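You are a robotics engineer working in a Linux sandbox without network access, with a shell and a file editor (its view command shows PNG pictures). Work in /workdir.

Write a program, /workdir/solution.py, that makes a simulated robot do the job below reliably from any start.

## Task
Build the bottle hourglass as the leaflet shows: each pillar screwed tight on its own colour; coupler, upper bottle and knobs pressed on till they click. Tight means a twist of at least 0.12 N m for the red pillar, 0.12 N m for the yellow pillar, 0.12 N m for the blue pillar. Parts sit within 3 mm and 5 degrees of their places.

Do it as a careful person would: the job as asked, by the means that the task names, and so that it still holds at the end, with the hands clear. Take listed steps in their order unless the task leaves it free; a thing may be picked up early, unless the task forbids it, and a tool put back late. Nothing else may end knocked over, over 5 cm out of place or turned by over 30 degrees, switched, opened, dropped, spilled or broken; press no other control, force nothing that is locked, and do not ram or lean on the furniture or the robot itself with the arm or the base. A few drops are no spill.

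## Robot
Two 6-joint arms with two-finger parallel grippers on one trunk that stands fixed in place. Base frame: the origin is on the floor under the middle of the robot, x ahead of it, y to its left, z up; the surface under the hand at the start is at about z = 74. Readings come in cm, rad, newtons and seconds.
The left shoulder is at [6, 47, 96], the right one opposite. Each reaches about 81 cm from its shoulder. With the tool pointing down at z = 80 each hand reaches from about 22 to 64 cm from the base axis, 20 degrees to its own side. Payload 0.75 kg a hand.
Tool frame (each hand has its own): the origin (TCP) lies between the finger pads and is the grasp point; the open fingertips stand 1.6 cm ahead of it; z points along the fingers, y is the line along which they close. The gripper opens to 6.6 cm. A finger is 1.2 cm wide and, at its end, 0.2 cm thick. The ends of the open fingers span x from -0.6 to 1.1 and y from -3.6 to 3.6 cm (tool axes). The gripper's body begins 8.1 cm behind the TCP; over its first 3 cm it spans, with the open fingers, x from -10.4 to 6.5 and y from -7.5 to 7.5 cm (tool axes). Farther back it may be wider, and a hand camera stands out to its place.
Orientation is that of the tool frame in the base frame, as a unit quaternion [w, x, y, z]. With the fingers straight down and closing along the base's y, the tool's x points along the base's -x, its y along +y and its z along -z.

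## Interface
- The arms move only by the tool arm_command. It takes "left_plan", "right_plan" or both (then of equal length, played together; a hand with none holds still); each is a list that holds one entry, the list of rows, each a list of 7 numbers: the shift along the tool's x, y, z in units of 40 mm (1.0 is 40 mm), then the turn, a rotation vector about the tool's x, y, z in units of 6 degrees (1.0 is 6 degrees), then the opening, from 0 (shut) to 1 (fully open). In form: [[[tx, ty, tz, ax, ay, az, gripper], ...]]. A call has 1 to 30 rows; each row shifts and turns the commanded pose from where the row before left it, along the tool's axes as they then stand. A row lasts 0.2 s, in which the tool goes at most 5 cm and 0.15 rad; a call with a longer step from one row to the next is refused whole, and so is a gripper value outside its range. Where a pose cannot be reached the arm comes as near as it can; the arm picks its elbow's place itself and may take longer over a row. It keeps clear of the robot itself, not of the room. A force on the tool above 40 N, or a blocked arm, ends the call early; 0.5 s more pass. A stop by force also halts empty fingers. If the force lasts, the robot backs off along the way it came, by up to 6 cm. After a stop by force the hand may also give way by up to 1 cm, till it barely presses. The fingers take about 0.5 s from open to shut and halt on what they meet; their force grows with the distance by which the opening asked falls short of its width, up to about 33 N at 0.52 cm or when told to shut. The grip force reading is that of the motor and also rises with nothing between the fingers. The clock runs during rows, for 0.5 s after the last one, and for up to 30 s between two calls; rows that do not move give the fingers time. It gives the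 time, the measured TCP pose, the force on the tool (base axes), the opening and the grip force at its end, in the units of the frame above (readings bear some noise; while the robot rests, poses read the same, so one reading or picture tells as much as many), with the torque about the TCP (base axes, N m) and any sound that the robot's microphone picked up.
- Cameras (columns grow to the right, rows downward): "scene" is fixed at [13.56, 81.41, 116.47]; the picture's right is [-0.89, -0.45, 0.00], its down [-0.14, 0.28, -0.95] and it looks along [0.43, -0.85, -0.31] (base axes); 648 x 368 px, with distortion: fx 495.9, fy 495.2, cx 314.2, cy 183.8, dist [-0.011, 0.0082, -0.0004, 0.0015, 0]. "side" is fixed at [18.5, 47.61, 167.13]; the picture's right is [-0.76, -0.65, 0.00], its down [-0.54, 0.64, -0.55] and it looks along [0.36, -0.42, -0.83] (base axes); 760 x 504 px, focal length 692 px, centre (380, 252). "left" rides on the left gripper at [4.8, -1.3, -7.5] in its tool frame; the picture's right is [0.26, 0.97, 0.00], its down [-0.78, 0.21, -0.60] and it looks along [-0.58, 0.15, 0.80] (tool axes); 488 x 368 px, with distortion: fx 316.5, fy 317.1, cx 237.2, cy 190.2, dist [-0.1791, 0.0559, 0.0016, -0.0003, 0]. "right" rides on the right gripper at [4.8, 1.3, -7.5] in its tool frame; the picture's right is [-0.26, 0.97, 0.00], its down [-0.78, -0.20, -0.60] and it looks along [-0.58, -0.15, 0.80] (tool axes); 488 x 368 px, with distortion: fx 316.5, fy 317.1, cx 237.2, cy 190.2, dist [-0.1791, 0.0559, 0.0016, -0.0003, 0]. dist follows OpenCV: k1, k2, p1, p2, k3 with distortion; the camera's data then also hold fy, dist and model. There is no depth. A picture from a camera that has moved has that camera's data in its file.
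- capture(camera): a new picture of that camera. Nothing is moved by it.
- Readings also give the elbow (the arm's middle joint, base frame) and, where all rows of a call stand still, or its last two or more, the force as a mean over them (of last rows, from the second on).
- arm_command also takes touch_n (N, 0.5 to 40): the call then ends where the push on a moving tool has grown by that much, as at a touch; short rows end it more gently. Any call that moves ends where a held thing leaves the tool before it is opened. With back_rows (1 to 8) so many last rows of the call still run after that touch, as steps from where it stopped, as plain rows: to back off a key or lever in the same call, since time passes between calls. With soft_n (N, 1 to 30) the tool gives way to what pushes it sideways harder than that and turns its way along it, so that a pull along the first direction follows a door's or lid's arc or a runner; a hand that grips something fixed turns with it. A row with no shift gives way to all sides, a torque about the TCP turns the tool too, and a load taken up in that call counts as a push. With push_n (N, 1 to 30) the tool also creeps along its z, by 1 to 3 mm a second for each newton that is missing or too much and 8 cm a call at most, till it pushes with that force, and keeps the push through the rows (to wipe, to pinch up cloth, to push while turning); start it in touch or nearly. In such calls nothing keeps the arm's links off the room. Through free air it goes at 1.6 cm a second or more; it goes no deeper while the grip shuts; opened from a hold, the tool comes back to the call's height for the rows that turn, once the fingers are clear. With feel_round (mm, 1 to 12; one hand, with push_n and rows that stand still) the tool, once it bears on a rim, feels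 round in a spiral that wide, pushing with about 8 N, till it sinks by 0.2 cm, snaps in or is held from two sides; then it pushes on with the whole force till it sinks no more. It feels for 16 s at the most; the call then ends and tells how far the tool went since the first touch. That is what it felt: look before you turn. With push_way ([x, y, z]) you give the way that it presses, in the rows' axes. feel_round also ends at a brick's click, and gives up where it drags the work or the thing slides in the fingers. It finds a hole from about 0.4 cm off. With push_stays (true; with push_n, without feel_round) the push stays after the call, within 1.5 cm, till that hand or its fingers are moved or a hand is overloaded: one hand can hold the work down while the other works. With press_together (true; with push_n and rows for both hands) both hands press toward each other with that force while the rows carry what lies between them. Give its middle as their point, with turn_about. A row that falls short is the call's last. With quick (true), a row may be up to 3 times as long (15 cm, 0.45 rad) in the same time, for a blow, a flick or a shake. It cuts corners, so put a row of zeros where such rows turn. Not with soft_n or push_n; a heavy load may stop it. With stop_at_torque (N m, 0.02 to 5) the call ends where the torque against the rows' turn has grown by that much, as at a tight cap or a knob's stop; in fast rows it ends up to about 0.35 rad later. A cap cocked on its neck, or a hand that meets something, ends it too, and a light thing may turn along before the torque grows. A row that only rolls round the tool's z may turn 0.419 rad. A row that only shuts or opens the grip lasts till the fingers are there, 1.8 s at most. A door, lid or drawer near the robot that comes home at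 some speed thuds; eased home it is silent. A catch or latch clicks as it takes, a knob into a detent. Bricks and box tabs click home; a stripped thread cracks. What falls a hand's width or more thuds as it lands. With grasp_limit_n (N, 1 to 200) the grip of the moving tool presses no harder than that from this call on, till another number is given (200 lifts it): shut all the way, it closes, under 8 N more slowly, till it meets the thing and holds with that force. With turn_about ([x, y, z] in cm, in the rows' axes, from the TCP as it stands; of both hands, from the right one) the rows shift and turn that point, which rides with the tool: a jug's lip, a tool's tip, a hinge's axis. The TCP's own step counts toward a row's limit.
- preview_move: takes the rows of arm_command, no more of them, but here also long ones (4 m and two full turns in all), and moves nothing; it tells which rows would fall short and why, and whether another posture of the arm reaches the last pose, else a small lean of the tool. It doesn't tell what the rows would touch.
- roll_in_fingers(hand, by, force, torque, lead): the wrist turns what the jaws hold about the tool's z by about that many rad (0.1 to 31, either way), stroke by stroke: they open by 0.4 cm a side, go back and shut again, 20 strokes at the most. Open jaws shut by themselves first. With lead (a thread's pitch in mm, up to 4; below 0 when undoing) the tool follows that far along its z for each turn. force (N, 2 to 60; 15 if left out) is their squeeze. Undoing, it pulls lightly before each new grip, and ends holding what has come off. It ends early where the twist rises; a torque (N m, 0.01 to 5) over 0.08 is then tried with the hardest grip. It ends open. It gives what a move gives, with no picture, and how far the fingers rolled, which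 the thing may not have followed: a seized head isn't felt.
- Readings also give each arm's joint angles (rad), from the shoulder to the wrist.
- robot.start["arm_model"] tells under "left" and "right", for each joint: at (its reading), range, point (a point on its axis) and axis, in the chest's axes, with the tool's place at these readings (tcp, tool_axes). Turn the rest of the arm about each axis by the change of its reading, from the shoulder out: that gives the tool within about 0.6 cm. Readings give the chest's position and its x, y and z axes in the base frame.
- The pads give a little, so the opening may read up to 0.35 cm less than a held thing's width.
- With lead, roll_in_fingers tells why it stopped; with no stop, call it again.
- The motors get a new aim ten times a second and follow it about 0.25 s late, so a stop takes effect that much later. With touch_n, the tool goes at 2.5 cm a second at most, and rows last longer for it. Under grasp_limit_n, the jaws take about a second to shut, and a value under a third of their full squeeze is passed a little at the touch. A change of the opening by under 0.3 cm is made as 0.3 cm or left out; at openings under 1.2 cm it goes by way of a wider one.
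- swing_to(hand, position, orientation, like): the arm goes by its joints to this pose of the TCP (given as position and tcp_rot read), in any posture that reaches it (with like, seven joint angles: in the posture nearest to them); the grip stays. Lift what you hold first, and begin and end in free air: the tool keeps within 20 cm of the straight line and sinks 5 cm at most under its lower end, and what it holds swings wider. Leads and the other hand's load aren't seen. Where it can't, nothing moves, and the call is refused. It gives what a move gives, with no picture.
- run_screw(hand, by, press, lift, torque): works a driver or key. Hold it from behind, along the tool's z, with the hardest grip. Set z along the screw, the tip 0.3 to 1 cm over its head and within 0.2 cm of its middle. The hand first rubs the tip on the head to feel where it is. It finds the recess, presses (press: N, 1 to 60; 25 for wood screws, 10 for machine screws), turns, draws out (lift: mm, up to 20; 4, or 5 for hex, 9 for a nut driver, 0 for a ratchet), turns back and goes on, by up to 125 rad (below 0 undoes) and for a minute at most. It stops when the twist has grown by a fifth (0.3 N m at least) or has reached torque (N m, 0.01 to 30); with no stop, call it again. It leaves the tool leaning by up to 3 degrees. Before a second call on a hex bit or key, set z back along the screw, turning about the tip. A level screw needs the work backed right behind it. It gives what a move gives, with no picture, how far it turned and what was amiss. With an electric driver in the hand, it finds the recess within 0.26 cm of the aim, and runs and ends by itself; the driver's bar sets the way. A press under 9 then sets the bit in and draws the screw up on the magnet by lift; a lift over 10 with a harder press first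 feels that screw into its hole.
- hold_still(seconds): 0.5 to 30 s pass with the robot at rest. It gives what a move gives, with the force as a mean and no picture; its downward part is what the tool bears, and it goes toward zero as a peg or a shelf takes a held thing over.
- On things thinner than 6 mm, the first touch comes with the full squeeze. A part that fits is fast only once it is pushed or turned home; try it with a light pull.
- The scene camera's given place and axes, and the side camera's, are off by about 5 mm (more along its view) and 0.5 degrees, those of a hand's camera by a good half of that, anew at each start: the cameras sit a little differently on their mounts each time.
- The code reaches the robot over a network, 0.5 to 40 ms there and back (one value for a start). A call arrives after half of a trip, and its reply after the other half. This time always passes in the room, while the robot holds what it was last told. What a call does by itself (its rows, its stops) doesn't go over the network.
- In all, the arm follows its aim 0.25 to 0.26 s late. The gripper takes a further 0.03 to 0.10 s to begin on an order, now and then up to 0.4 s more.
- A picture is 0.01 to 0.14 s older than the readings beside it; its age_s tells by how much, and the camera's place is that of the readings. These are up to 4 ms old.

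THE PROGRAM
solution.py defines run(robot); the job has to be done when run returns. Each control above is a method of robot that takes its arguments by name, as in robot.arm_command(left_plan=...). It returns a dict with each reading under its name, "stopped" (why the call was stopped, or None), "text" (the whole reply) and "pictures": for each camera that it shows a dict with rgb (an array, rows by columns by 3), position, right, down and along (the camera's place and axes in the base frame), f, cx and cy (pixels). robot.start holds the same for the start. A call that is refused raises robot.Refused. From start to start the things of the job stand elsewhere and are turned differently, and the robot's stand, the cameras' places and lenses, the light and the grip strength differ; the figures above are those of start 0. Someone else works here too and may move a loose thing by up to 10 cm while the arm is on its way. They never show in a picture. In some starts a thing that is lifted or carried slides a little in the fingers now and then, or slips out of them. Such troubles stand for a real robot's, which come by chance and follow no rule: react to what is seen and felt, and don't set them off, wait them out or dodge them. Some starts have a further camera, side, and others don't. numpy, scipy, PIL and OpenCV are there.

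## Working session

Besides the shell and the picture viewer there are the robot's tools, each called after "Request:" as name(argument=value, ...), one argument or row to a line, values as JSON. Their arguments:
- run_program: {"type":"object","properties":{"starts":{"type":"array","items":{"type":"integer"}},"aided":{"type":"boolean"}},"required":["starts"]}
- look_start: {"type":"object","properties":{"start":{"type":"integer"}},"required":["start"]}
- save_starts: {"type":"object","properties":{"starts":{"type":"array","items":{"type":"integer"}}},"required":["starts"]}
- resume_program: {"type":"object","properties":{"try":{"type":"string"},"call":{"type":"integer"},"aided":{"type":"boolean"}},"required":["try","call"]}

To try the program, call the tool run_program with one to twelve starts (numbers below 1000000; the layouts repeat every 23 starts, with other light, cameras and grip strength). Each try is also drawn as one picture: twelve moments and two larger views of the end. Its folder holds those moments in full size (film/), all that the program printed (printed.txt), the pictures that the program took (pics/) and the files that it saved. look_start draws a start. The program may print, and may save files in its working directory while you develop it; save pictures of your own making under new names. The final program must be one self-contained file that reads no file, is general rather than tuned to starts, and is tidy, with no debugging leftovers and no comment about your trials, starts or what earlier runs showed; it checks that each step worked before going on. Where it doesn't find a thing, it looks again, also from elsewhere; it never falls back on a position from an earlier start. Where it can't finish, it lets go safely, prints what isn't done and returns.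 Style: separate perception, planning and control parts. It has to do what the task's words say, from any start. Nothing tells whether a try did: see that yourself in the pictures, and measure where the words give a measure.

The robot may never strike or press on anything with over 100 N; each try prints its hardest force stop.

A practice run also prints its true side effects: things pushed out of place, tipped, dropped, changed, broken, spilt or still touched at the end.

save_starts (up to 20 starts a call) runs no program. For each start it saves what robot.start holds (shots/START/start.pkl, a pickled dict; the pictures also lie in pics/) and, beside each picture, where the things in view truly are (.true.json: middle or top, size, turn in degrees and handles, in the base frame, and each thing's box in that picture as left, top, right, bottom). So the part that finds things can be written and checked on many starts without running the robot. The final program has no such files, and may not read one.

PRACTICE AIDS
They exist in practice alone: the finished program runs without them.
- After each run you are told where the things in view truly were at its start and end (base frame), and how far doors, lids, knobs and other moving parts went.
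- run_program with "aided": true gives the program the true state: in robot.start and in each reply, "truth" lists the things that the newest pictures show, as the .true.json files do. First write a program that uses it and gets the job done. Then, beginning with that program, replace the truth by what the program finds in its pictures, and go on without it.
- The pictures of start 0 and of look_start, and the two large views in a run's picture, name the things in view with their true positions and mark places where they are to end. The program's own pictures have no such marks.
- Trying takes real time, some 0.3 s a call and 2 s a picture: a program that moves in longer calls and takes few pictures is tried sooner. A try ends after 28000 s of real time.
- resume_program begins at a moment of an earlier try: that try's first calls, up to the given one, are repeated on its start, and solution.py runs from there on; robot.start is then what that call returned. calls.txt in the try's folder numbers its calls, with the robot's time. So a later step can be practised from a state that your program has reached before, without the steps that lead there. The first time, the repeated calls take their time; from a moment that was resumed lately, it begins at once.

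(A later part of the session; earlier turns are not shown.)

```bash
cd /workdir; cat src/75_steps.py src/90_run.py
```

```text
# ======================================================================================
# The steps of the leaflet
# ======================================================================================

# Readings of the wrist, N m; up to 0.1 of them is its own friction.
SEATED_TWIST, TIGHT_TWIST = 0.17, 0.23


def look_round(rig):
    """Calibrates both arms on the foot and finds the trays and the parts."""
    for hand in rig.hands:
        if hand.pose[2, 3] < 106:
            hand.move(shifted(hand.pose, (107 - hand.pose[2, 3]) * UP))
    for hand in rig.hands:
        rig.park(hand.other)
        if calibrate(rig, hand, HIGH_VIEWS, 24) < 3:
            find_frame(rig, hand)
            calibrate(rig, hand, HIGH_VIEWS, 24)
    for hand in rig.hands:
        survey(rig, hand)
    rig.unseen = []


def slide_foot(rig, hand):
    """Slides the foot by its middle hole along its path."""
    way = way_onto(rig.space(hand, alone=True), rig.foot, rig.foot, [0], (74, 68, 62, 56, 50))
    rig.open(hand, 0)
    rig.travel(hand, way[-1], way)
    before = rig.foot.pose
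    if share_found(sight_frame(rig, hand)[0]) < 0.45:
        raise Setback("the foot is no longer where it was")
    hand.go_in(way, rig.foot.pose @ inverse(before))
    if share_found(sight_frame(rig, hand)[0]) < UNSURE:
        raise Setback("the foot is no longer where it was")
    hole, path = transform(rig.foot.pose, UP * FOOT.height), foot_path(rig.foot, rig.things, rig.left.arm.shoulder)
    entry = shifted(hand.pose, hole - transform(hand.pose, FINGERTIPS))
    for offset in at_height(np.vstack([np.zeros(2), circle(0.2, 4)]), 0):
        hand.land(shifted(entry, offset), FINGERTIPS, 0.8)
        start = hand.pose
        say('hole', offset, transform(start, FINGERTIPS) - hole)
        if transform(start, FINGERTIPS)[2] < hole[2] - 0.2:
            break
    else:
        raise Setback("the fingertips missed the hole in the foot")
    swivels = [about_z(heading([*spot, 0] - hand.arm.shoulder) - heading(hole - hand.arm.shoulder)) for spot in path]
    poses = [shifted(turned_about(start, hole, swivel), [*spot - hole[:2], 0]) for spot, swivel in zip(path, swivels)]
    hand.way_out = [poses[-1], shifted(poses[-1], 4 * UP)]
    hand.move(*poses[3:], poses[-1], pace=0.6, force=5 * unit([*path[-1] - path[0], 0]) - 7 * UP)
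    say('slid', transform(hand.pose, FINGERTIPS) - [*path[-1], hole[2]])
    hand.relax()
    rig.move_frame(shifted(rig.foot.pose, (transform(hand.pose, FINGERTIPS) - hole) * [1, 1, 0]))


def place_foot(rig):
    """Brings the foot to where the hands can work over it, and calibrates both arms there."""
    for _ in range(7):
        if np.linalg.norm(foot_path(rig.foot, rig.things, rig.left.arm.shoulder)[-1] - rig.foot.pose[:2, 3]) < 2:
            break
        hand = min(rig.hands, key=lambda hand: (hand.held is not None, np.linalg.norm(hand.arm.shoulder - rig.foot.middle)))
        try:
            slide_foot(rig, hand)
        except Setback as setback:
            print("Sliding the foot:", setback)
            say('SETBACK', setback)
        back_off(rig)
        find_frame(rig, hand)
    if len(rig.frame) == 1:
        for hand in rig.hands:
            calibrate(rig, hand, LOW_VIEWS, 16)


def release(hand, opening, way_out):
    hand.held = None
    hand.grip(opening)
    hand.way_out = hand.poses_at(way_out)
    hand.withdraw()


def set_down(rig, hand, poses):
    """Rests the held part at the first of some poses that the hand can give it."""
    part, space, grip = hand.held, rig.space(hand, alone=True), Grip(inverse(hand.hold), hand.width, hand.width + 1.2)
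    stance = next(filter(None, (resting_stance(space, part, pose, grip) for pose in poses)), None)
    if stance is None:
        raise NoWay(f"there is no place for the {part.name}")
    rig.travel(hand, stance.loaded[-1], stance.loaded + stance.empty)
    hand.go_in(stance.loaded)
    hand.move(shifted(hand.way_out[0], -0.15 * UP), pace=0.5, force=-UP)
    hand.relax()
    release(hand, grip.opening, stance.empty)


def put_away(rig, hand):
    if hand.held is not None:
        set_down(rig, hand, resting_places(rig.space(hand, alone=True), hand.held))


def take(rig, hand, part, transfer):
    """Grips a loose part and lifts it into free air."""
    stance, grip = transfer.stance, transfer.grip
    rig.open(hand, transfer.opening)
    rig.travel(hand, stance.empty[-1], stance.empty + stance.loaded)
    motion = sight_part(rig, hand, part)
    hand.go_in(stance.empty, motion)
    motion = sight_part(rig, hand, part) @ motion
    hand.home_in(hand.poses_at([stance.q], motion)[0], 0.1)
    hand.grip(0)
    say('took', part.name, hand.width, grip.width, round(np.arcsin(-grip.pose[2, 2]) / DEG), stance.merit)
    if not max(grip.width - 0.5, 0.3 * grip.width) < hand.width < grip.width + 0.6:
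        hand.grip(transfer.opening)
        raise Setback(f"the fingers missed the {part.name}")
    hand.held, hand.hold, hand.gripped = part, inverse(grip.pose), hand.width
    hand.way_out = hand.poses_at(stance.loaded, motion)
    hand.withdraw()


def pick(rig, hand, part):
    """Takes a part that has been found so that it can be seated; one that lies badly is first moved."""
    for _ in range(4):
        space = rig.space(hand, [part], alone=True)
        transfer = plan_transfer(space, part, rig.foot) or plan_transfer(space, part, rig.foot, GRAZING)
        if transfer is None:
            break
        take(rig, hand, part, transfer)
        if transfer.rest is None:
            return
        set_down(rig, hand, [transfer.rest])
        search(rig, hand, part)
    raise Setback(f"the {part.name} cannot be taken as it lies")


def target_of(rig, part):
    """The part's seat, over its base as that truly stands."""
    if part.base is rig.foot or part.shape is YOKE:
        return rig.foot.pose @ part.seat
    return part.base.pose @ inverse(part.base.seat) @ part.seat


def bring(rig, hand, part):
    """Carries the held part to just over its seat; gives the stance there."""
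    for _ in range(3):
        grip, space = Grip(inverse(hand.hold), hand.width, part.grips[0].opening), rig.space(hand, alone=True)
        stance = seating_stance(space, part, grip, rig.foot) or seating_stance(space, part, grip, rig.foot, GRAZING)
        if stance is None:
            put_away(rig, hand)
            raise Setback(f"the {part.name} cannot be seated as it is held")
        rig.travel(hand, stance.loaded[-1], stance.loaded + stance.empty)
        frame = sight_frame(rig, hand)[0]
        if len(frame.support) > 40 and share_found(frame) < UNSURE:
            find_frame(rig, hand.other)
            if len(rig.frame) <= 4:
                place_foot(rig)
            continue
        planned = hand.arm.true_pose(stance.q)
        motion = onto(planned @ hand.hold, shifted(rig.foot.pose @ part.seat, part.drop * UP), part.shape)
        change = difference(motion @ planned, planned)
        say('bring', change)
        if np.linalg.norm(change[:3]) < 0.6 and np.linalg.norm(change[3:]) < 0.1:
            hand.way_out = hand.poses_at(stance.loaded, motion)
            over = hand.way_out[0][2, 3] + part.depth - part.drop + HOVER - 0.1
            hand.move(*[pose for pose in hand.way_out[::-1] if pose[2, 3] > over], pace=0.8)
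            return stance
    raise Setback(f"the {part.name} was not brought to its seat")


def line_up(rig, hand, part, postures):
    """Measures the held part against its seat and turns it true, hovering."""
    bases = [part.base] * (part.base is not rig.foot)
    for _ in range(3):
        guesses = sight_frame(rig, hand, watch(rig, hand, postures), bases)
        postures.reverse()
        if min(share_found(guesses[0]), share_found(guesses[-1])) < UNSURE:
            raise Setback(f"the {part.name} is not seen over its seat")
        if bases and part.base is rig.frame[-1] and len(guesses[1].support) > 100 and share_found(guesses[1]) < 0.3:
            raise Setback(f"the {rig.frame.pop().name} has left its seat")
        motion = onto(part.pose, shifted(target_of(rig, part), (part.depth + HOVER) * UP), part.shape)
        if np.linalg.norm(turn_vector(motion[:3, :3])) < (0.12 if part.shape is KNOB else 0.06):
            return
        hand.move(motion @ hand.pose, pace=0.5)


def enter(rig, hand, part, postures):
    """Lowers the held part till it has begun to go on; where it rests on a rim, it is lined up and set down anew."""
    for scatter in (0, 0.04, 0.07):
        line_up(rig, hand, part, postures)
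        entry = onto(part.pose, shifted(target_of(rig, part), part.depth * UP), part.shape) @ hand.pose
        mouth, offset = hand.hold[:3, 3], rig.chance.normal(0, scatter, 3) * [1, 1, 0]
        hand.land(shifted(entry, offset), mouth, 0.45)
        miss = transform(hand.pose, mouth) - transform(entry, mouth)
        say('enter', offset, miss)
        if -0.25 < miss[2] < 0.3:
            hand.work_in(shifted(entry, offset - 0.4 * UP), mouth, 3, 0.5)
            say('stir', transform(hand.pose, mouth) - transform(entry, mouth), hand.force)
        if transform(hand.pose, mouth)[2] < transform(entry, mouth)[2] - 0.25:
            return
        hand.goal = hand.q
        hand.move(shifted(hand.pose, HOVER * UP), pace=0.5)
    raise Setback(f"the {part.name} does not go onto its seat")


def press(hand, home, point, most, clicks):
    """Pushes down at a pose, harder and harder, till a click is heard or a part without one is there; tells whether."""
    aim, hand.heard = home, ""
    for force in np.arange(2, most + 1, 3):
        if force < 6:
            hand.work_in(aim, point, force, 0.3)
        else:
            hand.push(aim, force)
        miss = (hand.pose - home)[:3, 3]
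        done, sliding = hand.clicked if clicks else miss[2] < 0.15, miss[2] < -0.7
        if done or sliding or force + 3 > most: say('press', force, miss, hand.force, hand.width, hand.heard)
        if done or sliding:
            break
        aim = shifted(aim, -0.7 * miss * [1, 1, 0])
        aim = shifted(home, np.clip((aim - home)[:3, 3], -0.5, 0.5))
    hand.relax()
    return done


def true_up(rig, hand, part):
    """Sets the held top of the stack of bottles upright over the middle of the foot."""
    for _ in range(2):
        guesses = sight_frame(rig, hand, [hand.other.shoot()])
        seat = rig.foot.pose @ part.seat
        motion = onto(part.pose, shifted(seat, (part.pose - seat)[2, 3] * UP), part.shape)
        shift = np.linalg.norm(transform(motion, part.middle) - part.middle)
        say('true_up', transform(motion, part.middle) - part.middle, turn_vector(motion[:3, :3]))
        if min(map(share_found, guesses)) < UNSURE or shift < 0.15 and tilt_of(motion) < 2.5 * DEG:
            return
        hand.work_in(motion @ hand.pose, hand.hold[:3, 3], 2, 0.2)
        hand.relax()


def sits(rig, hand, part, postures, leeway=0.25):
    """Whether a part is seen to sit at its seat; in doubt the other hand looks from elsewhere too."""
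    pictures = []
    for q in postures or [hand.other.q]:
        part.pose = rig.foot.pose @ part.seat
        pictures += watch(rig, hand, [q])
        guess = sight_frame(rig, hand, pictures, [part])[1]
        off = inverse(rig.foot.pose @ part.seat) @ part.pose
        say('seated', part.name, share_found(guess), off[:3, 3], tilt_of(off) / DEG)
        if share_found(guess) > 0.42 and np.linalg.norm(off[:2, 3]) < 0.3 and off[2, 3] < leeway and tilt_of(off) < 4 * DEG:
            return True
    return False


def mount(rig, part):
    """Takes a part to its seat, presses it home, lets go and checks that it sits."""
    hand = rig.hand_for(part)
    if hand.held is not part:
        put_away(rig, hand)
        search(rig, hand, part)
        if np.linalg.norm((part.pose - rig.foot.pose @ part.seat)[:3, 3]) < 0.8 and sits(rig, hand, part, []):
            rig.frame.append(part)
            return
        pick(rig, hand, part)
    stance = bring(rig, hand, part)
    postures = plan_watching(rig, hand, part)
    enter(rig, hand, part, postures)
    home = onto(part.pose, shifted(target_of(rig, part), part.drop * UP), part.shape) @ hand.pose
    with contextlib.suppress(Setback):
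        if press(hand, home, hand.hold[:3, 3], part.force, part.clicks) and part.shape in (COUPLER, EMPTY_BOTTLE, UPPER_CUP):
            true_up(rig, hand, part)
    if part.clicks and hand.clicked:
        rig.frame.append(part)
        rig.loose.remove(part)
    release(hand, part.grips[0].opening, stance.empty)
    seen = sits(rig, hand, part, postures, 0.6 if part.clicks else 0.25)
    if part not in rig.frame:
        if not seen:
            raise Setback(f"the {part.name} does not sit")
        rig.frame.append(part)
    elif not seen:
        part.pose = rig.foot.pose @ part.seat


def press_on(rig, part):
    """Makes a part click that is on its seat but has not, with the fingertips on its top."""
    hand, (pitches, opening) = rig.hand_for(part), PRESSING[part.shape]
    way = way_onto(rig.space(hand, alone=True), part, rig.foot, [0], pitches, opening)
    rig.open(hand, opening)
    rig.travel(hand, way[-1], way)
    before = rig.foot.pose
    sight_frame(rig, hand)
    hand.go_in(way, rig.foot.pose @ inverse(before))
    if sits(rig, hand, part, plan_watching(rig, hand, part), 0.6):
        top = shifted(hand.pose, transform(part.pose, part.shape.height * UP) - transform(hand.pose, FINGERTIPS))
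        hand.land(top, FINGERTIPS, 0.15)
        if press(hand, top, FINGERTIPS, FIRM_PUSH, True):
            rig.loose.remove(part)
        say('top', hand.clicked)
        hand.move(hand.way_out[0], pace=0.5)
    hand.withdraw()
    if part in rig.loose:
        raise Setback(f"the {rig.frame.pop().name} does not click")
    part.pose = rig.foot.pose @ part.seat


def twist_stroke(rig, hand, pillar, chunks, limit):
    """Takes the knurl anew and turns it clockwise, chunk by chunk, up to a twist; gives the greatest twist felt.

    The chunks are short, since a knurl that slips for long rolls out of the pads, and one that is held off the
    wrist's axis drags the foot about.
    """
    sight_part(rig, hand, pillar)
    hand.home_in(make_pose(transform(pillar.pose, KNURL), hand.arm.true_pose(hand.goal)[:3, :3]), 0.12)
    hand.grip(0, 22)
    start, width, peak = hand.pose[:3, 3], hand.width, 0.0
    if abs(width - 2.05) > 0.35:
        raise Setback("the fingers missed the knurl")
    for chunk in chunks:
        hand.roll(chunk)
        peak = max(peak, hand.twist)
        say('twist', hand.twist, hand.width, hand.pose[:3, 3] - start, round(hand.aim[5] - hand.q[5], 4))
        if peak > limit or hand.width < width - 0.15 or np.linalg.norm(hand.pose[:3, 3] - start) > 0.5:
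            break
    hand.grip(3.6)
    return peak


def screw_in(rig, hand, pillar):
    """Turns a pillar till it comes up hard, then slowly on till it is tight; tells whether it is."""
    for _ in range(10):
        hand.roll_to(-2.8)
        if twist_stroke(rig, hand, pillar, [(0.4, 0.2, 0.1)] * 8, SEATED_TWIST) > SEATED_TWIST:
            hand.roll_to(-0.4)
            if twist_stroke(rig, hand, pillar, [(0.08, 0.07)] * 5, TIGHT_TWIST + 0.05) > TIGHT_TWIST:
                return True
    return False


def tighten(rig, pillar):
    """Screws a pillar in from above, stroke by stroke, while the other hand holds the foot down."""
    hand, holder = rig.left, rig.right
    way = way_to_knurl(rig.space(hand, alone=True), pillar)
    swept = [body for roll in np.linspace(-2.8, 2.8, 8) for body in hand.arm.bodies(way[0] + np.eye(6)[5] * roll, 3.6)]
    room = Space(holder.arm, rig.space(holder, alone=True).bodies + swept + hand.arm.bodies(way[-1], 3.6))
    descent = way_onto(room, rig.foot, rig.foot, (2.5, 4, 5), (30, 36, 27))
    rig.open(holder, 0)
    rig.travel(holder, descent[-1], descent)
    before = rig.foot.pose
    if share_found(sight_frame(rig, holder)[0]) < UNSURE:
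        find_frame(rig, holder)
        raise Setback("the foot is no longer where it was")
    holder.go_in(descent, rig.foot.pose @ inverse(before))
    holder.move(shifted(holder.pose, -0.9 * UP), pace=0.5, force=-19 * UP)
    say('holder', holder.force, transform(inverse(rig.foot.pose) @ holder.pose, FINGERTIPS))
    rig.move_frame(before)
    rig.open(hand, 3.6)
    rig.travel(hand, way[-1], first=False)
    hand.go_in(way, sight_part(rig, hand, pillar))
    tight = screw_in(rig, hand, pillar)
    if tight:
        pillar.seat = make_pose([*pillar.seat[:2, 3], TIGHT_PILLAR])
        rig.loose.remove(pillar)
    pillar.pose = rig.foot.pose @ pillar.seat
    hand.roll_to(0)
    hand.withdraw()
    holder.move(holder.way_out[0], pace=0.5)
    sight_frame(rig, holder, [hand.shoot()])
    holder.withdraw()
    rig.park(holder)
    if not tight:
        raise Setback(f"the {pillar.name} does not get tight")


def back_off(rig):
    """Brings both hands into free air; fingers that hold something fixed let go first."""
    for hand in rig.hands:
        for _ in range(3):
            try:
                if hand.held is None and hand.width > hand.opening + 0.3:
                    hand.grip(hand.width + 1.0)
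                hand.withdraw()
                break
            except Setback as setback:
                print("Backing off:", setback)
                hand.way_out = [hand.pose, hand.pose @ make_pose([0, 0, -3])]
        hand.way_out = []


def persist(rig, step, *arguments, tries=6):
    """Does a step; after a setback the hands back off and it is begun anew."""
    for left in reversed(range(tries)):
        try:
            return step(rig, *arguments)
        except Setback as setback:
            print("Setback:", setback)
            say('RETRY', setback)
            back_off(rig)
            if not left:
                raise


def fit_up_to(rig, last):
    """Mounts and tightens whatever is not done yet, up to a part."""
    for part in rig.parts[:rig.parts.index(last) + 1]:
        if part not in rig.frame:
            mount(rig, part)
        if part in rig.loose:
            (press_on if part.clicks else tighten)(rig, part)


def clear_hands(rig):
    for hand in rig.hands:
        put_away(rig, hand)
        rig.park(hand)


def run(robot):
    rig = Rig(robot)
    try:
        persist(rig, look_round)
        persist(rig, place_foot)
        for part in rig.parts:
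            persist(rig, fit_up_to, part)
    except Setback:
        print("Not mounted:", ", ".join(part.name for part in rig.parts if part not in rig.frame) or "nothing")
        print("Not tight or clicked:", ", ".join(part.name for part in rig.loose) or "nothing")
    else:
        print("The hourglass is built.")
    with contextlib.suppress(Setback):
        persist(rig, clear_hands, tries=3)
```

```bash
cd /workdir; cat src/65_rig.py src/70_looking.py
```

```text
class Rig:
    """Both hands, and what is known of the things round them.

    The frame is the foot with all that is on it; loose are the parts that have yet to be screwed tight or to click.
    """

    UNSEEN = Body("all that may stand on the table", box((18, 100), (-80, 80), (0, 99)), np.eye(4))

    def __init__(self, robot):
        self.left, self.right = self.hands = [Hand(robot, name, robot.start) for name in ("left", "right")]
        self.left.other, self.right.other = self.right, self.left
        self.calibration = Calibration([hand.arm for hand in self.hands])
        self.foot, self.chance = Body("foot", FOOT), np.random.default_rng(0)
        self.parts = leaflet(self.foot)
        self.frame, self.trays, self.unseen = [self.foot], [], [self.UNSEEN]
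        self.loose = [part for part in self.parts if part.clicks or part.shape in PILLARS.values()]

    @property
    def things(self):
        return [body for body in [self.foot, *self.trays, *self.parts] if body.pose is not None]

    def hand_for(self, part):
        return self.left if part.side == LEFT else self.right

    def space(self, hand, without=(), alone=False):
        things = [body for body in self.things if body is not hand.held and body not in without]
        things += [Body("cage", CAGE, self.foot.pose)] * (len(self.frame) > 2)
        return Space(hand.arm, ROOM + self.unseen + things + ([] if alone else hand.other.bodies()))

    def travel(self, hand, q, beyond=(), first=True):
        """Swings a hand through free air to a posture.

        If it has the first right, the other one makes way, also for the postures beyond.
        """
        if first and Space(hand.arm, hand.other.bodies()).gaps([q, *beyond], hand.load, False).min() < Space.FAR:
            self.park(hand.other)
        route = self.space(hand).route(hand.goal, q, hand.load)
        if route is None and first:
            self.park(hand.other)
            route = self.space(hand).route(hand.goal, q, hand.load)
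        if route is None:
            raise NoWay(f"there is no free way for the {hand.name} hand")
        for posture in route:
            hand.swing(posture)

    def park(self, hand):
        spot = np.array([30, 33 * hand.arm.side, 108])
        q = hand.arm.nearest_posture(make_pose(spot, leaning(heading(spot - hand.arm.shoulder), 70 * DEG)), np.zeros(6))
        hand.withdraw()
        if np.abs(q - hand.goal).max() > 0.1:
            self.travel(hand, q, first=False)

    def open(self, hand, opening=Hand.FULL_OPENING):
        """Sets the opening of empty fingers, at a place where they have the room."""
        if hand.held is None and opening != hand.opening:
            if self.space(hand).gaps([hand.q], Load(opening))[0] < 1.2:
                self.park(hand)
            hand.grip(opening)

    def view(self, hand, target, distance, swerve=0, elevation=60, roll=0):
        """A picture of a place, or None if the hand cannot take it so."""
        self.open(hand)
        q = nearest_view(self.space(hand, alone=True), np.array(target, float), distance, swerve, elevation, roll, hand.load)
        if q is None:
            return None
        try:
            self.travel(hand, q)
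        except NoWay:
            return None
        return hand.shoot()

    def move_frame(self, foot_pose):
        motion = foot_pose @ np.linalg.inv(self.foot.pose)
        for body in self.frame:
            body.pose = motion @ body.pose


HIGH_VIEWS = ((0, 55, 0), (30, 50, 40), (0, 65, 90), (20, 70, 150), (0, 40, 0), (-30, 50, -40), (0, 65, -90))
LOW_VIEWS = ((0, 45, 0), (40, 35, 20), (-30, 35, -20), (0, 55, 90), (10, 70, -140), (0, 70, 150))
CLOSE_VIEWS = ((25, 45, 0), (-25, 45, 0), (0, 60, 0), (0, 35, 0), (0, 75, 150), (50, 35, 0), (-50, 35, 0))
ROUND_VIEWS = ((55, 35, 0), (-55, 35, 0), (0, 80, 150))
UNSURE = 0.36
OWN_CAMERA = np.array([0.01] * 3 + [0.02 * DEG] * 3)


def calibrate(rig, hand, views, distance, moved=False):
    """Looks at the foot from several sides, which tells where it is and how the arm errs; gives the sightings' count."""
    foot, calibration, count = rig.foot, rig.calibration, 0
    for view in views:
        picture = rig.view(hand, [50, -4, 76] if foot.pose is None else foot.middle, distance, *view)
        pose = None if picture is None else find_foot(picture, [])
        if pose is None:
            continue
        if foot.pose is None:
            foot.pose = pose
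        if not calibration.places or moved or np.linalg.norm((pose - calibration.foot_pose)[:3, 3]) > 4:
            calibration.new_place(pose)
            moved = False
        rig.move_frame(pose)
        count += calibration.add(picture, [foot], rig.frame)
        rig.move_frame(calibration.foot_pose)
    return count


def find_frame(rig, hand):
    """Looks for the frame till it is seen, farther and farther from where it last stood."""
    if calibrate(rig, hand, HIGH_VIEWS[:2], 24, moved=True):
        return
    for target in itertools.product((50, 34, 62), (0, -18, 18), [TABLE]):
        picture = rig.view(hand, target, 30)
        pose = None if picture is None else find_foot(picture, [])
        if pose is not None:
            rig.foot.pose = pose if rig.foot.pose is None else rig.foot.pose
            rig.move_frame(pose)
            if calibrate(rig, hand, HIGH_VIEWS[:2], 24, moved=True):
                return
    raise Setback("the foot is not to be seen")


def overview(rig, hand, area, swerve=0):
    """Pictures that cover an area of the table."""
    ticks = [np.linspace(low + 7, high - 7, int((high - low) / 17) + 1) for low, high in area]
    pictures = []
    for k, x in enumerate(ticks[0]):
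        for y in ticks[1][::1 - 2 * (k % 2)]:
            reach = np.hypot(x - hand.arm.shoulder[0], y - hand.arm.shoulder[1])
            pictures.append(rig.view(hand, [x, y, 75], 28, swerve, np.clip(112 - reach, 42, 75) - abs(swerve) / 3))
    return [picture for picture in pictures if picture is not None]


def survey(rig, hand):
    """Finds the tray and the parts on a hand's side."""
    side = hand.arm.side
    area, tray = [(31, 71), sorted((2 * side, 50 * side))], []
    missing = [part for part in rig.parts if part.side == side]
    for swerve in (0, 25, -25):
        pictures = overview(rig, hand, area, swerve)
        if not tray:
            tray = find_tray(pictures, side, rig.things)
            rig.trays += tray
        find_parts(pictures, missing, area, rig.things)
        missing = [part for part in missing if part.pose is None]
        if tray and not missing:
            break


def look_closely(rig, hand, part):
    """Whether a loose part is where it was thought to be; if so, its pose is now known closely."""
    def take(views, count):
        shots = (rig.view(hand, part.middle, 11 + 0.7 * part.shape.height, *view) for view in views)
        return list(itertools.islice(filter(None, shots), count))

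    pictures = take(CLOSE_VIEWS, 2)
    found = len(pictures) > 0 and examine(pictures, part, rig.things) > 0.45
    if found and part.shape is KNOB and tilt_of(part.pose) > 0.1:
        found = examine(pictures + take(ROUND_VIEWS, 3), part, rig.things) > 0.45
    return found


def search(rig, hand, part):
    """Finds a loose part: where it was last seen, round that place, or anywhere."""
    areas = [[(24, 72), sorted((-6 * part.side, 50 * part.side))], [(24, 72), (-26, 26)]]
    if part.pose is not None:
        if look_closely(rig, hand, part):
            return
        areas.insert(0, [(middle - 16, middle + 16) for middle in part.middle[:2]])
    for area, swerve in zip(areas + areas, [0] * len(areas) + [25] * len(areas)):
        part.pose = None
        rig.unseen = [Body("the lost part", box((18, 100), (-80, 80), (0, TRAY_FLOOR + part.shape.height)), np.eye(4))]
        try:
            pictures = overview(rig, hand, area, swerve)
        finally:
            rig.unseen = []
        find_parts(pictures, [part], area, rig.things)
        if part.pose is not None and look_closely(rig, hand, part):
            return
    part.pose = None
    raise Setback(f"the {part.name} is not to be seen")


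def sight_part(rig, hand, part):
    """Finds a loose part just ahead of the fingers; gives the motion by which it is off."""
    before, guess = part.pose, Guess([part], np.array([0.4, 0.4, 0.12, 0.01, 0.01, 0.02]))
    picture = hand.shoot()
    for reach in (28, 2):
        Fit([picture], [guess], rig.things, OWN_CAMERA).run(reach)
    if share_found(guess) < 0.35:
        raise Setback(f"the {part.name} is no longer where it was")
    return part.pose @ inverse(before)


def find_in_fingers(pictures, hand, things, spread):
    """Tries the held part turned in the fingers and slid down in them, and keeps what suits the pictures best."""
    part, pinch, axes = hand.held, transform(hand.pose, FINGERTIPS), hand.pose[:3, :3]
    down, start = unit(axes[:, 1] * axes[2, 1] - UP), hand.pose @ hand.hold
    trials = [Guess([Body(part.name, part.shape, shifted(turned_about(start, pinch, turn(axes[:, 1] * angle * DEG)), slide * down))],
                    spread, pinch, axes)
              for angle in (0, -7, 7, -15, 15, -26, 26) for slide in np.arange(0, part.shape.height / 7, 0.8)]
    for guess in trials:
        copies = [copy.copy(picture) for picture in pictures]
        for reach in (16, 2):
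            Fit(copies, [guess], [body for body in things if body is not part], OWN_CAMERA).run(reach)
    part.pose = max(trials, key=lambda guess: np.sum(guess.support - 0.35)).bodies[0].pose


def sight_frame(rig, hand, watched=(), loose=()):
    """Measures the frame, loose parts on it and what the hand holds, all as they lie to that hand.

    `watched` are pictures by the other hand. It gives the guesses, the frame's first.
    """
    pictures = [hand.shoot(), *watched]
    cameras = np.array([OWN_CAMERA] + [1.5 * Fit.CAMERA_SPREAD] * len(watched))
    rig.move_frame(make_pose([*rig.foot.pose[:2, 3], TABLE], about_z(heading(rig.foot.pose[:, 0]))))
    guesses = [Guess(list(dict.fromkeys([*rig.frame, *loose])), np.array([0.35, 0.35, 0.1, 0.003, 0.003, 0.03]))]
    held = []
    if hand.held is not None:
        turns = [0.02, 0.06, 0.02] if hand.held.shape is not KNOB else [0.1 if watched else 0.003] * 3
        held = [Guess([hand.held], np.array([0.2, 0.05, 0.2, *turns]), hand.pose[:3, 3], hand.pose[:3, :3])]
    for reach in (28, 2):
        Fit(pictures, guesses + held, rig.things, cameras).run(reach)
    if held and share_found(held[0]) < 0.5:
        say('find_in_fingers', share_found(held[0]))
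        find_in_fingers(pictures, hand, rig.things, held[0].spread)
        Fit(pictures, guesses + held, rig.things, cameras).run(2)
    if loose:
        guesses[0].bodies = [body for body in rig.frame if body not in loose]
        guesses += [Guess([body], np.array([0.15, 0.15, 0.3, 0.02, 0.02, 0.02])) for body in loose]
        Fit(pictures, guesses + held, rig.things, cameras).run(12)
    if held and share_found(held[0]) > UNSURE:
        hand.hold = inverse(hand.pose) @ hand.held.pose
    say('sight', [(len(g.support), round(float(share_found(g)), 2)) for g in guesses + held])
    return guesses + held


def watch(rig, hand, postures):
    """Pictures by the other hand, from those of the postures that it can reach while this one keeps still."""
    pictures = []
    for q in postures:
        try:
            rig.travel(hand.other, q, first=False)
        except NoWay:
            continue
        pictures.append(hand.other.shoot())
    return pictures


def plan_watching(rig, hand, part):
    """Where the other hand can watch the lower end of a part without standing in this one's way out.

    A knob is watched from below, since only its hole shows how it leans.
    """
    rig.open(hand.other)
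    far = hand.arm.nearest_posture(hand.way_out[-1], hand.q)
    room = rig.space(hand.other).bodies + ([] if far is None else hand.arm.bodies(far, hand.FULL_OPENING))
    rim = transform(part.pose, part.shape.points[part.shape.points[:, 2] < 1.1])
    occluders = hand.bodies() + opaque([body for body in rig.things if body is not part])
    for elevations in [(-30, -18)] * (part.shape is KNOB and part is hand.held) + [(15, 30, 45)]:
        postures = watching_postures(Space(hand.other.arm, room), np.vstack([rim, rim - 0.4 * UP]), occluders,
                                     hand.other.load, elevations)
        if postures:
            break
    return postures
```

```bash
cd /workdir; cat src/55_parts.py
```

```text
HOVER = 0.6
FIRM_PUSH = 29
# How the fingertips press on a part that has not clicked: their pitches and their opening.
PRESSING = {COUPLER: ((42, 35, 50), 2.2), EMPTY_BOTTLE: ((70, 60, 80, 50), 2.0), KNOB: ((85, 75, 65, 55), 0.6)}
TIGHT_PILLAR = 1.45
FINGERTIPS = np.array([0.35, 0, 1.5])
KNURL = 17 * UP


@dataclass(eq=False)
class Part(Body):
    """A part of the leaflet: its seat in the foot's frame, the side whose hand fits it, and how it does so.

    `grips` serve for fitting it and `handles` for only moving it. The part goes onto its base by `depth`, under
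    a push of `force`, and slides the last `drop` by its own weight; carried, it may tilt by `lean`.
    """

    seat: np.ndarray = None
    base: Body = None
    side: int = LEFT
    grips: list = None
    handles: list = None
    depth: float = 0.0
    force: float = 8.0
    clicks: bool = False
    lean: float = np.pi
    drop: float = 0.0


def handles(height, width, depth):
    """Grips round a turned part at a height, from all directions."""
    return grips([0, 0, height], (0, 20, -20, 40, -40, 55, -55, 70, -70, 85, -85), width, min(width + 1.4, 6.6), depth)


def leaflet(foot):
    """The parts in the order in which they go on the foot."""
    parts = []

    def add(name, shape, height, base, side, holds, spare_holds, depth, spot=(0, 0), **push):
        parts.append(Part(name, shape, None, make_pose([*spot, height]), base, side, holds, spare_holds, depth, **push))
        return parts[-1]

    steep, posts = (60, 50, 70, 40, 80), list(zip(PILLAR_COLOURS, PILLAR_SPOTS))
    holds = (grips([0, 0, 10.3], (25, 15, 35, 45), 1.3, 3.4, 0.2)
             + grips([0, 0, 10.3], (25, 12, 38), 1.3, 3.4, 0.95, drawback=0.4))
    pillars = [add(f"{colour} pillar", PILLARS[colour], 1.75, foot, LEFT, holds, handles(10.3, 1.3, 0.95), 0.45, spot)
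               for colour, spot in posts]
    holds = [grip for y in (2.45, -2.45) for grip in grips([0.15, y, 2.5], (29, 27, 32), 0.4, 1.3, 0.6)]
    cup = add("lower cup", LOWER_CUP, 1.35, foot, RIGHT, holds, handles(1.6, 5.25, 1.1), 0.85)
    holds = grips([0, 0, 8.1], (20, 10, 30), 1.7, 2.6, 0.3)
    sand = add("sand bottle", SAND_BOTTLE, 2.64, cup, RIGHT, holds, handles(3.6, 4.2, 0.6), 1.0, lean=0.5)
    holds = grips([0, 0, 2.1], (27, 25, 30, 22), 2.6, 3.3, 0.9)
    coupler = add("coupler", COUPLER, 10.24, sand, RIGHT, holds, handles(1.5, 2.6, 0.9), 1.4, force=FIRM_PUSH, clicks=True)
    holds = grips([0, 0, 7.9], steep, 4.2, 5.2, 0.6)
    empty = add("empty bottle", EMPTY_BOTTLE, 11.84, coupler, RIGHT, holds, handles(5.4, 4.2, 0.6), 1.4, force=FIRM_PUSH, clicks=True)
    holds = grips([0, 0, 1.95], steep, 1.2, 2.6, 1.25)
    lid = add("upper cup", UPPER_CUP, 19.84, empty, RIGHT, holds, handles(0.8, 5.25, 1.25), 1.0)
    holds = [grip for way in (0, np.pi) for grip in grips([2.9, 0, 0.5], (65, 55, 75, 45, 85), 2.1, 3.6, 1.25, way)]
    add("yoke", YOKE, 21.34, lid, LEFT, holds, holds, 2.8)
    holds = (grips([0, 0, 0.35], (70, 60, 80, 50), 1.8, 3.2, 1.44, across=0.6)
             + grips([0, 0, 0.42], (55, 48, 42, 65), 1.8, 2.6, 1.44, across=0.78, drawback=0.3))
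    for (colour, spot), pillar in zip(posts, pillars):
        add(f"collar on the {colour} pillar", COLLAR, 22.34, pillar, LEFT, holds, holds, 1.8, spot, drop=0.4)
    holds = (grips([0, 0, 1.1], (65, 55, 75, 45, 35, 25, 15, 5), 2.0, 3.4, 1.05)
             + grips([0, 0, 1.05], (60, 50, 42, 70), 2.0, 2.9, 1.25, across=0.65, drawback=0.3))
    for (colour, spot), pillar in zip(posts, pillars):
        add(f"knob on the {colour} pillar", KNOB, 23.14, pillar, LEFT, holds, handles(1.05, 2.0, 1.15), 1.0, spot,
            force=FIRM_PUSH, clicks=True)
    return parts


@dataclass
class Transfer:
    """The grip, stance and opening for taking a part, and where to rest it if it cannot go to its seat at once."""

    merit: float
    grip: Grip
    stance: Stance
    opening: float
    rest: np.ndarray = None


def gaps_of_frame(foot):
    """The level ways out between the pillars."""
    return [foot.pose[:3, :3] @ level((60 + 120 * k) * DEG) for k in range(3)]


def seating_stance(space, part, grip, foot, least=ROOMY):
    return best_stance(space, part.shape, shifted(foot.pose @ part.seat, part.drop * UP), grip,
                       part.depth - part.drop + HOVER, grip.opening, gaps_of_frame(foot), least)


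def takings(space, part, pose, holds, foot, least):
    """The ways to take a part from a pose by each of some grips, with the fingers wide open where there is room."""
    on_frame = np.linalg.norm((pose - foot.pose)[:2, 3]) < FOOT.radius
    lift = part.depth + HOVER if on_frame else 3.0 if part.shape.height > 12 else 2.0
    for grip in holds:
        found = []
        for opening in (min(max(grip.opening, grip.width + 1.9), 6.6), grip.opening):
            stance = best_stance(space, part.shape, pose, grip, lift, opening, gaps_of_frame(foot) * int(on_frame), least)
            if stance is not None:
                found.append(Transfer(0.5 * stance.merit - grip.drawback + 0.1 * (opening - grip.opening), grip, stance, opening))
                if stance.merit > 0.5:
                    break
        if found:
            yield max(found, key=lambda transfer: transfer.merit)


def transfers(space, part, pose, foot, least=ROOMY):
    """The ways to take a part from a pose straight to its seat."""
    for transfer in takings(space, part, pose, part.grips, foot, least):
        seating = seating_stance(space, part, transfer.grip, foot)
        if seating is not None:
            transfer.merit += seating.merit
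            yield transfer


def resting_places(space, part):
    """Poses in which a part can rest at a handy, free spot: standing, then tilted as it is, then lying."""
    spots = np.array(list(itertools.product(range(32, 61), part.side * np.arange(8, 43), [TRAY_FLOOR + 0.3])))
    room = np.min([shape.distance(transform(into, spots)) for body, (shape, into) in zip(space.bodies, space.obstacles)
                   if body.name != "tray floor"], axis=0) - max(part.shape.radius, part.shape.height / 2)
    merits = np.minimum(room, 5) - 0.15 * np.abs(np.linalg.norm((spots - space.arm.shoulder)[:, :2], axis=1) - 44)
    standing = [np.eye(3)] * (part.shape not in PILLARS.values())
    tilts = [tilt_of(part.pose)] * int(part.shape is KNOB and tilt_of(part.pose) > 1) or [np.pi / 2]
    lying = [about_z(k * np.pi / 4) @ about_y(tilt) for tilt in tilts for k in range(8) if part.shape is not YOKE]
    for _ in range(2):
        spot = spots[np.argmax(merits)]
        merits[np.linalg.norm(spots - spot, axis=1) < 7] = -np.inf
        for rotation in standing + lying:
            yield resting(part.shape, rotation, spot, floor_under(spot, space.bodies))


def resting_stance(space, part, pose, grip):
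    return best_stance(space, part.shape, pose, grip, 2.0, min(grip.width + 1.2, 6.6))


def plan_transfer(space, part, foot, least=ROOMY):
    """The best way to take a part from where it lies to its seat or, failing that, to a better rest; or None."""
    direct = max(transfers(space, part, part.pose, foot, least), key=lambda transfer: transfer.merit, default=None)
    if direct is not None:
        return direct
    moves = sorted(takings(space, part, part.pose, part.handles, foot, least), key=lambda transfer: -transfer.merit)
    halfway = None
    for pose in resting_places(space, part) if moves else []:
        move = next((move for move in moves if resting_stance(space, part, pose, move.grip)), None)
        if move is not None and any(transfers(space, part, pose, foot)):
            return replace(move, rest=pose)
        if move is not None and halfway is None and tilt_of(pose) < tilt_of(part.pose) - 1:
            halfway = replace(move, rest=pose)
    return halfway


def way_onto(space, body, foot, radii, pitches, opening=0):
    """The postures from fingertips just over the top of a body, at one of some radii, out into free air."""
    speck, best = tube(0.1, 0, 0.1, "wood"), (-np.inf, None)
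    for rank, (radius, pitch) in enumerate(itertools.product(radii, pitches)):
        grip = grips([-radius, 0, 0.9 + body.shape.height], [pitch], 0, 0, FINGERTIPS[2])[0]
        stance = best[0] < 0.3 - 0.05 * rank and best_stance(space, speck, body.pose, grip, 0, opening, gaps_of_frame(foot))
        if stance and stance.merit - 0.05 * rank > best[0]:
            best = stance.merit - 0.05 * rank, stance.empty if opening else stance.loaded
    if best[1] is None:
        raise NoWay(f"the {space.arm.name} hand cannot reach the top of the {body.name}")
    return best[1]


def way_to_knurl(space, pillar):
    """The postures from upright fingers at both sides of a pillar's knurl out into free air."""
    knurl = transform(pillar.pose, KNURL)
    inward = unit((space.arm.shoulder - knurl) * [1, 1, 0])
    q = space.arm.nearest_posture(make_pose(knurl, leaning(heading(-inward), np.pi / 2)), np.zeros(6))
    way = [] if q is None else space.way_out(q, Load(3.6), 0, [unit(inward + rise * UP) for rise in (0, 0.6, 1.5)])[1]
    if not way:
        raise NoWay(f"the {pillar.name} is out of reach from above")
    return way


def onto(pose, target, shape):
    """The least motion that takes a shape from a pose to one that looks the same as the target."""
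    rotation = aligning(pose[:3, 2], target[:3, 2])
    if isinstance(shape, Plate):
        twist = heading((target[:3, :3].T @ rotation @ pose[:3, :3])[:, 0])
        rotation = turn(-target[:3, 2] * wrapped(twist, 2 * np.pi / shape.symmetry)) @ rotation
    middle = transform(pose, shape.middle)
    return make_pose(transform(target, shape.middle) - rotation @ middle, rotation)


def watching_postures(space, points, occluders, load, elevations):
    """Two postures from which a camera sees some points well, from different sides."""
    views, target = [], points.mean(0)
    for swerve, elevation in itertools.product(range(-60, 61, 20), elevations):
        q = nearest_view(space, target, 12, swerve, elevation, 0, load)
        if q is not None:
            eye = (space.arm.true_pose(q) @ space.arm.true_mount())[:3, 3]
            seen = 1 - hidden(points, eye, occluders, 0.2).mean()
            views.append(((seen + 0.05) ** 2 / np.linalg.norm(eye - target) * np.cos(elevation * DEG), heading(eye - target), q))
    pair = max(itertools.combinations(views, 2), default=views,
               key=lambda ab: ab[0][0] * ab[1][0] * (abs(np.sin(ab[0][1] - ab[1][1])) + 0.05))
    return [q for _, _, q in sorted(pair, key=lambda view: view[0])]


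def foot_path(foot, things, shoulder):
    """Where to slide the foot's middle, step by step, so that a hand can stand upright over each pillar."""
    cells = np.stack(np.meshgrid(np.arange(27, 64, 0.5), np.arange(-20, 20, 0.5), indexing="ij"), axis=-1)
    points = np.vstack([transform(body.pose, body.shape.points)[:, :2] for body in things if body is not foot])
    room = KDTree(points).query(cells)[0] - FOOT.radius
    pillars = transform(foot.pose, at_height(PILLAR_SPOTS, 0))[:, :2] - foot.pose[:2, 3]
    reach = np.linalg.norm(cells[..., None, :] + pillars - shoulder[:2], axis=-1).max(-1)
    costs = 0.3 * (np.maximum(reach - 53, 0) ** 2 + np.maximum(4 - room, 0) ** 2 + np.maximum(32 - cells[..., 0], 0) ** 2
                   + 0.2 * np.maximum(cells[..., 1] - 4, 0) ** 2)
    tolls, ends = 0.01 + 0.003 * np.maximum(4 - room, 0) ** 3, costs
    for _ in range(150):
        costs = np.minimum(ends, tolls + np.minimum(minimum_filter(costs, footprint=[[0, 1, 0], [1, 0, 1], [0, 1, 0]]),
                                                    minimum_filter(costs, 3) + 0.4 * tolls))
    path = [np.unravel_index(np.linalg.norm(cells - foot.pose[:2, 3], axis=-1).argmin(), costs.shape)]
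    while costs[path[-1]] < ends[path[-1]]:
        around = itertools.product(*[range(max(k - 1, 0), min(k + 2, n)) for k, n in zip(path[-1], costs.shape)])
        path.append(min(around, key=lambda cell: costs[cell]))
    return uniform_filter1d(np.array([cells[cell] for cell in path]), 7, axis=0, mode="nearest")
```

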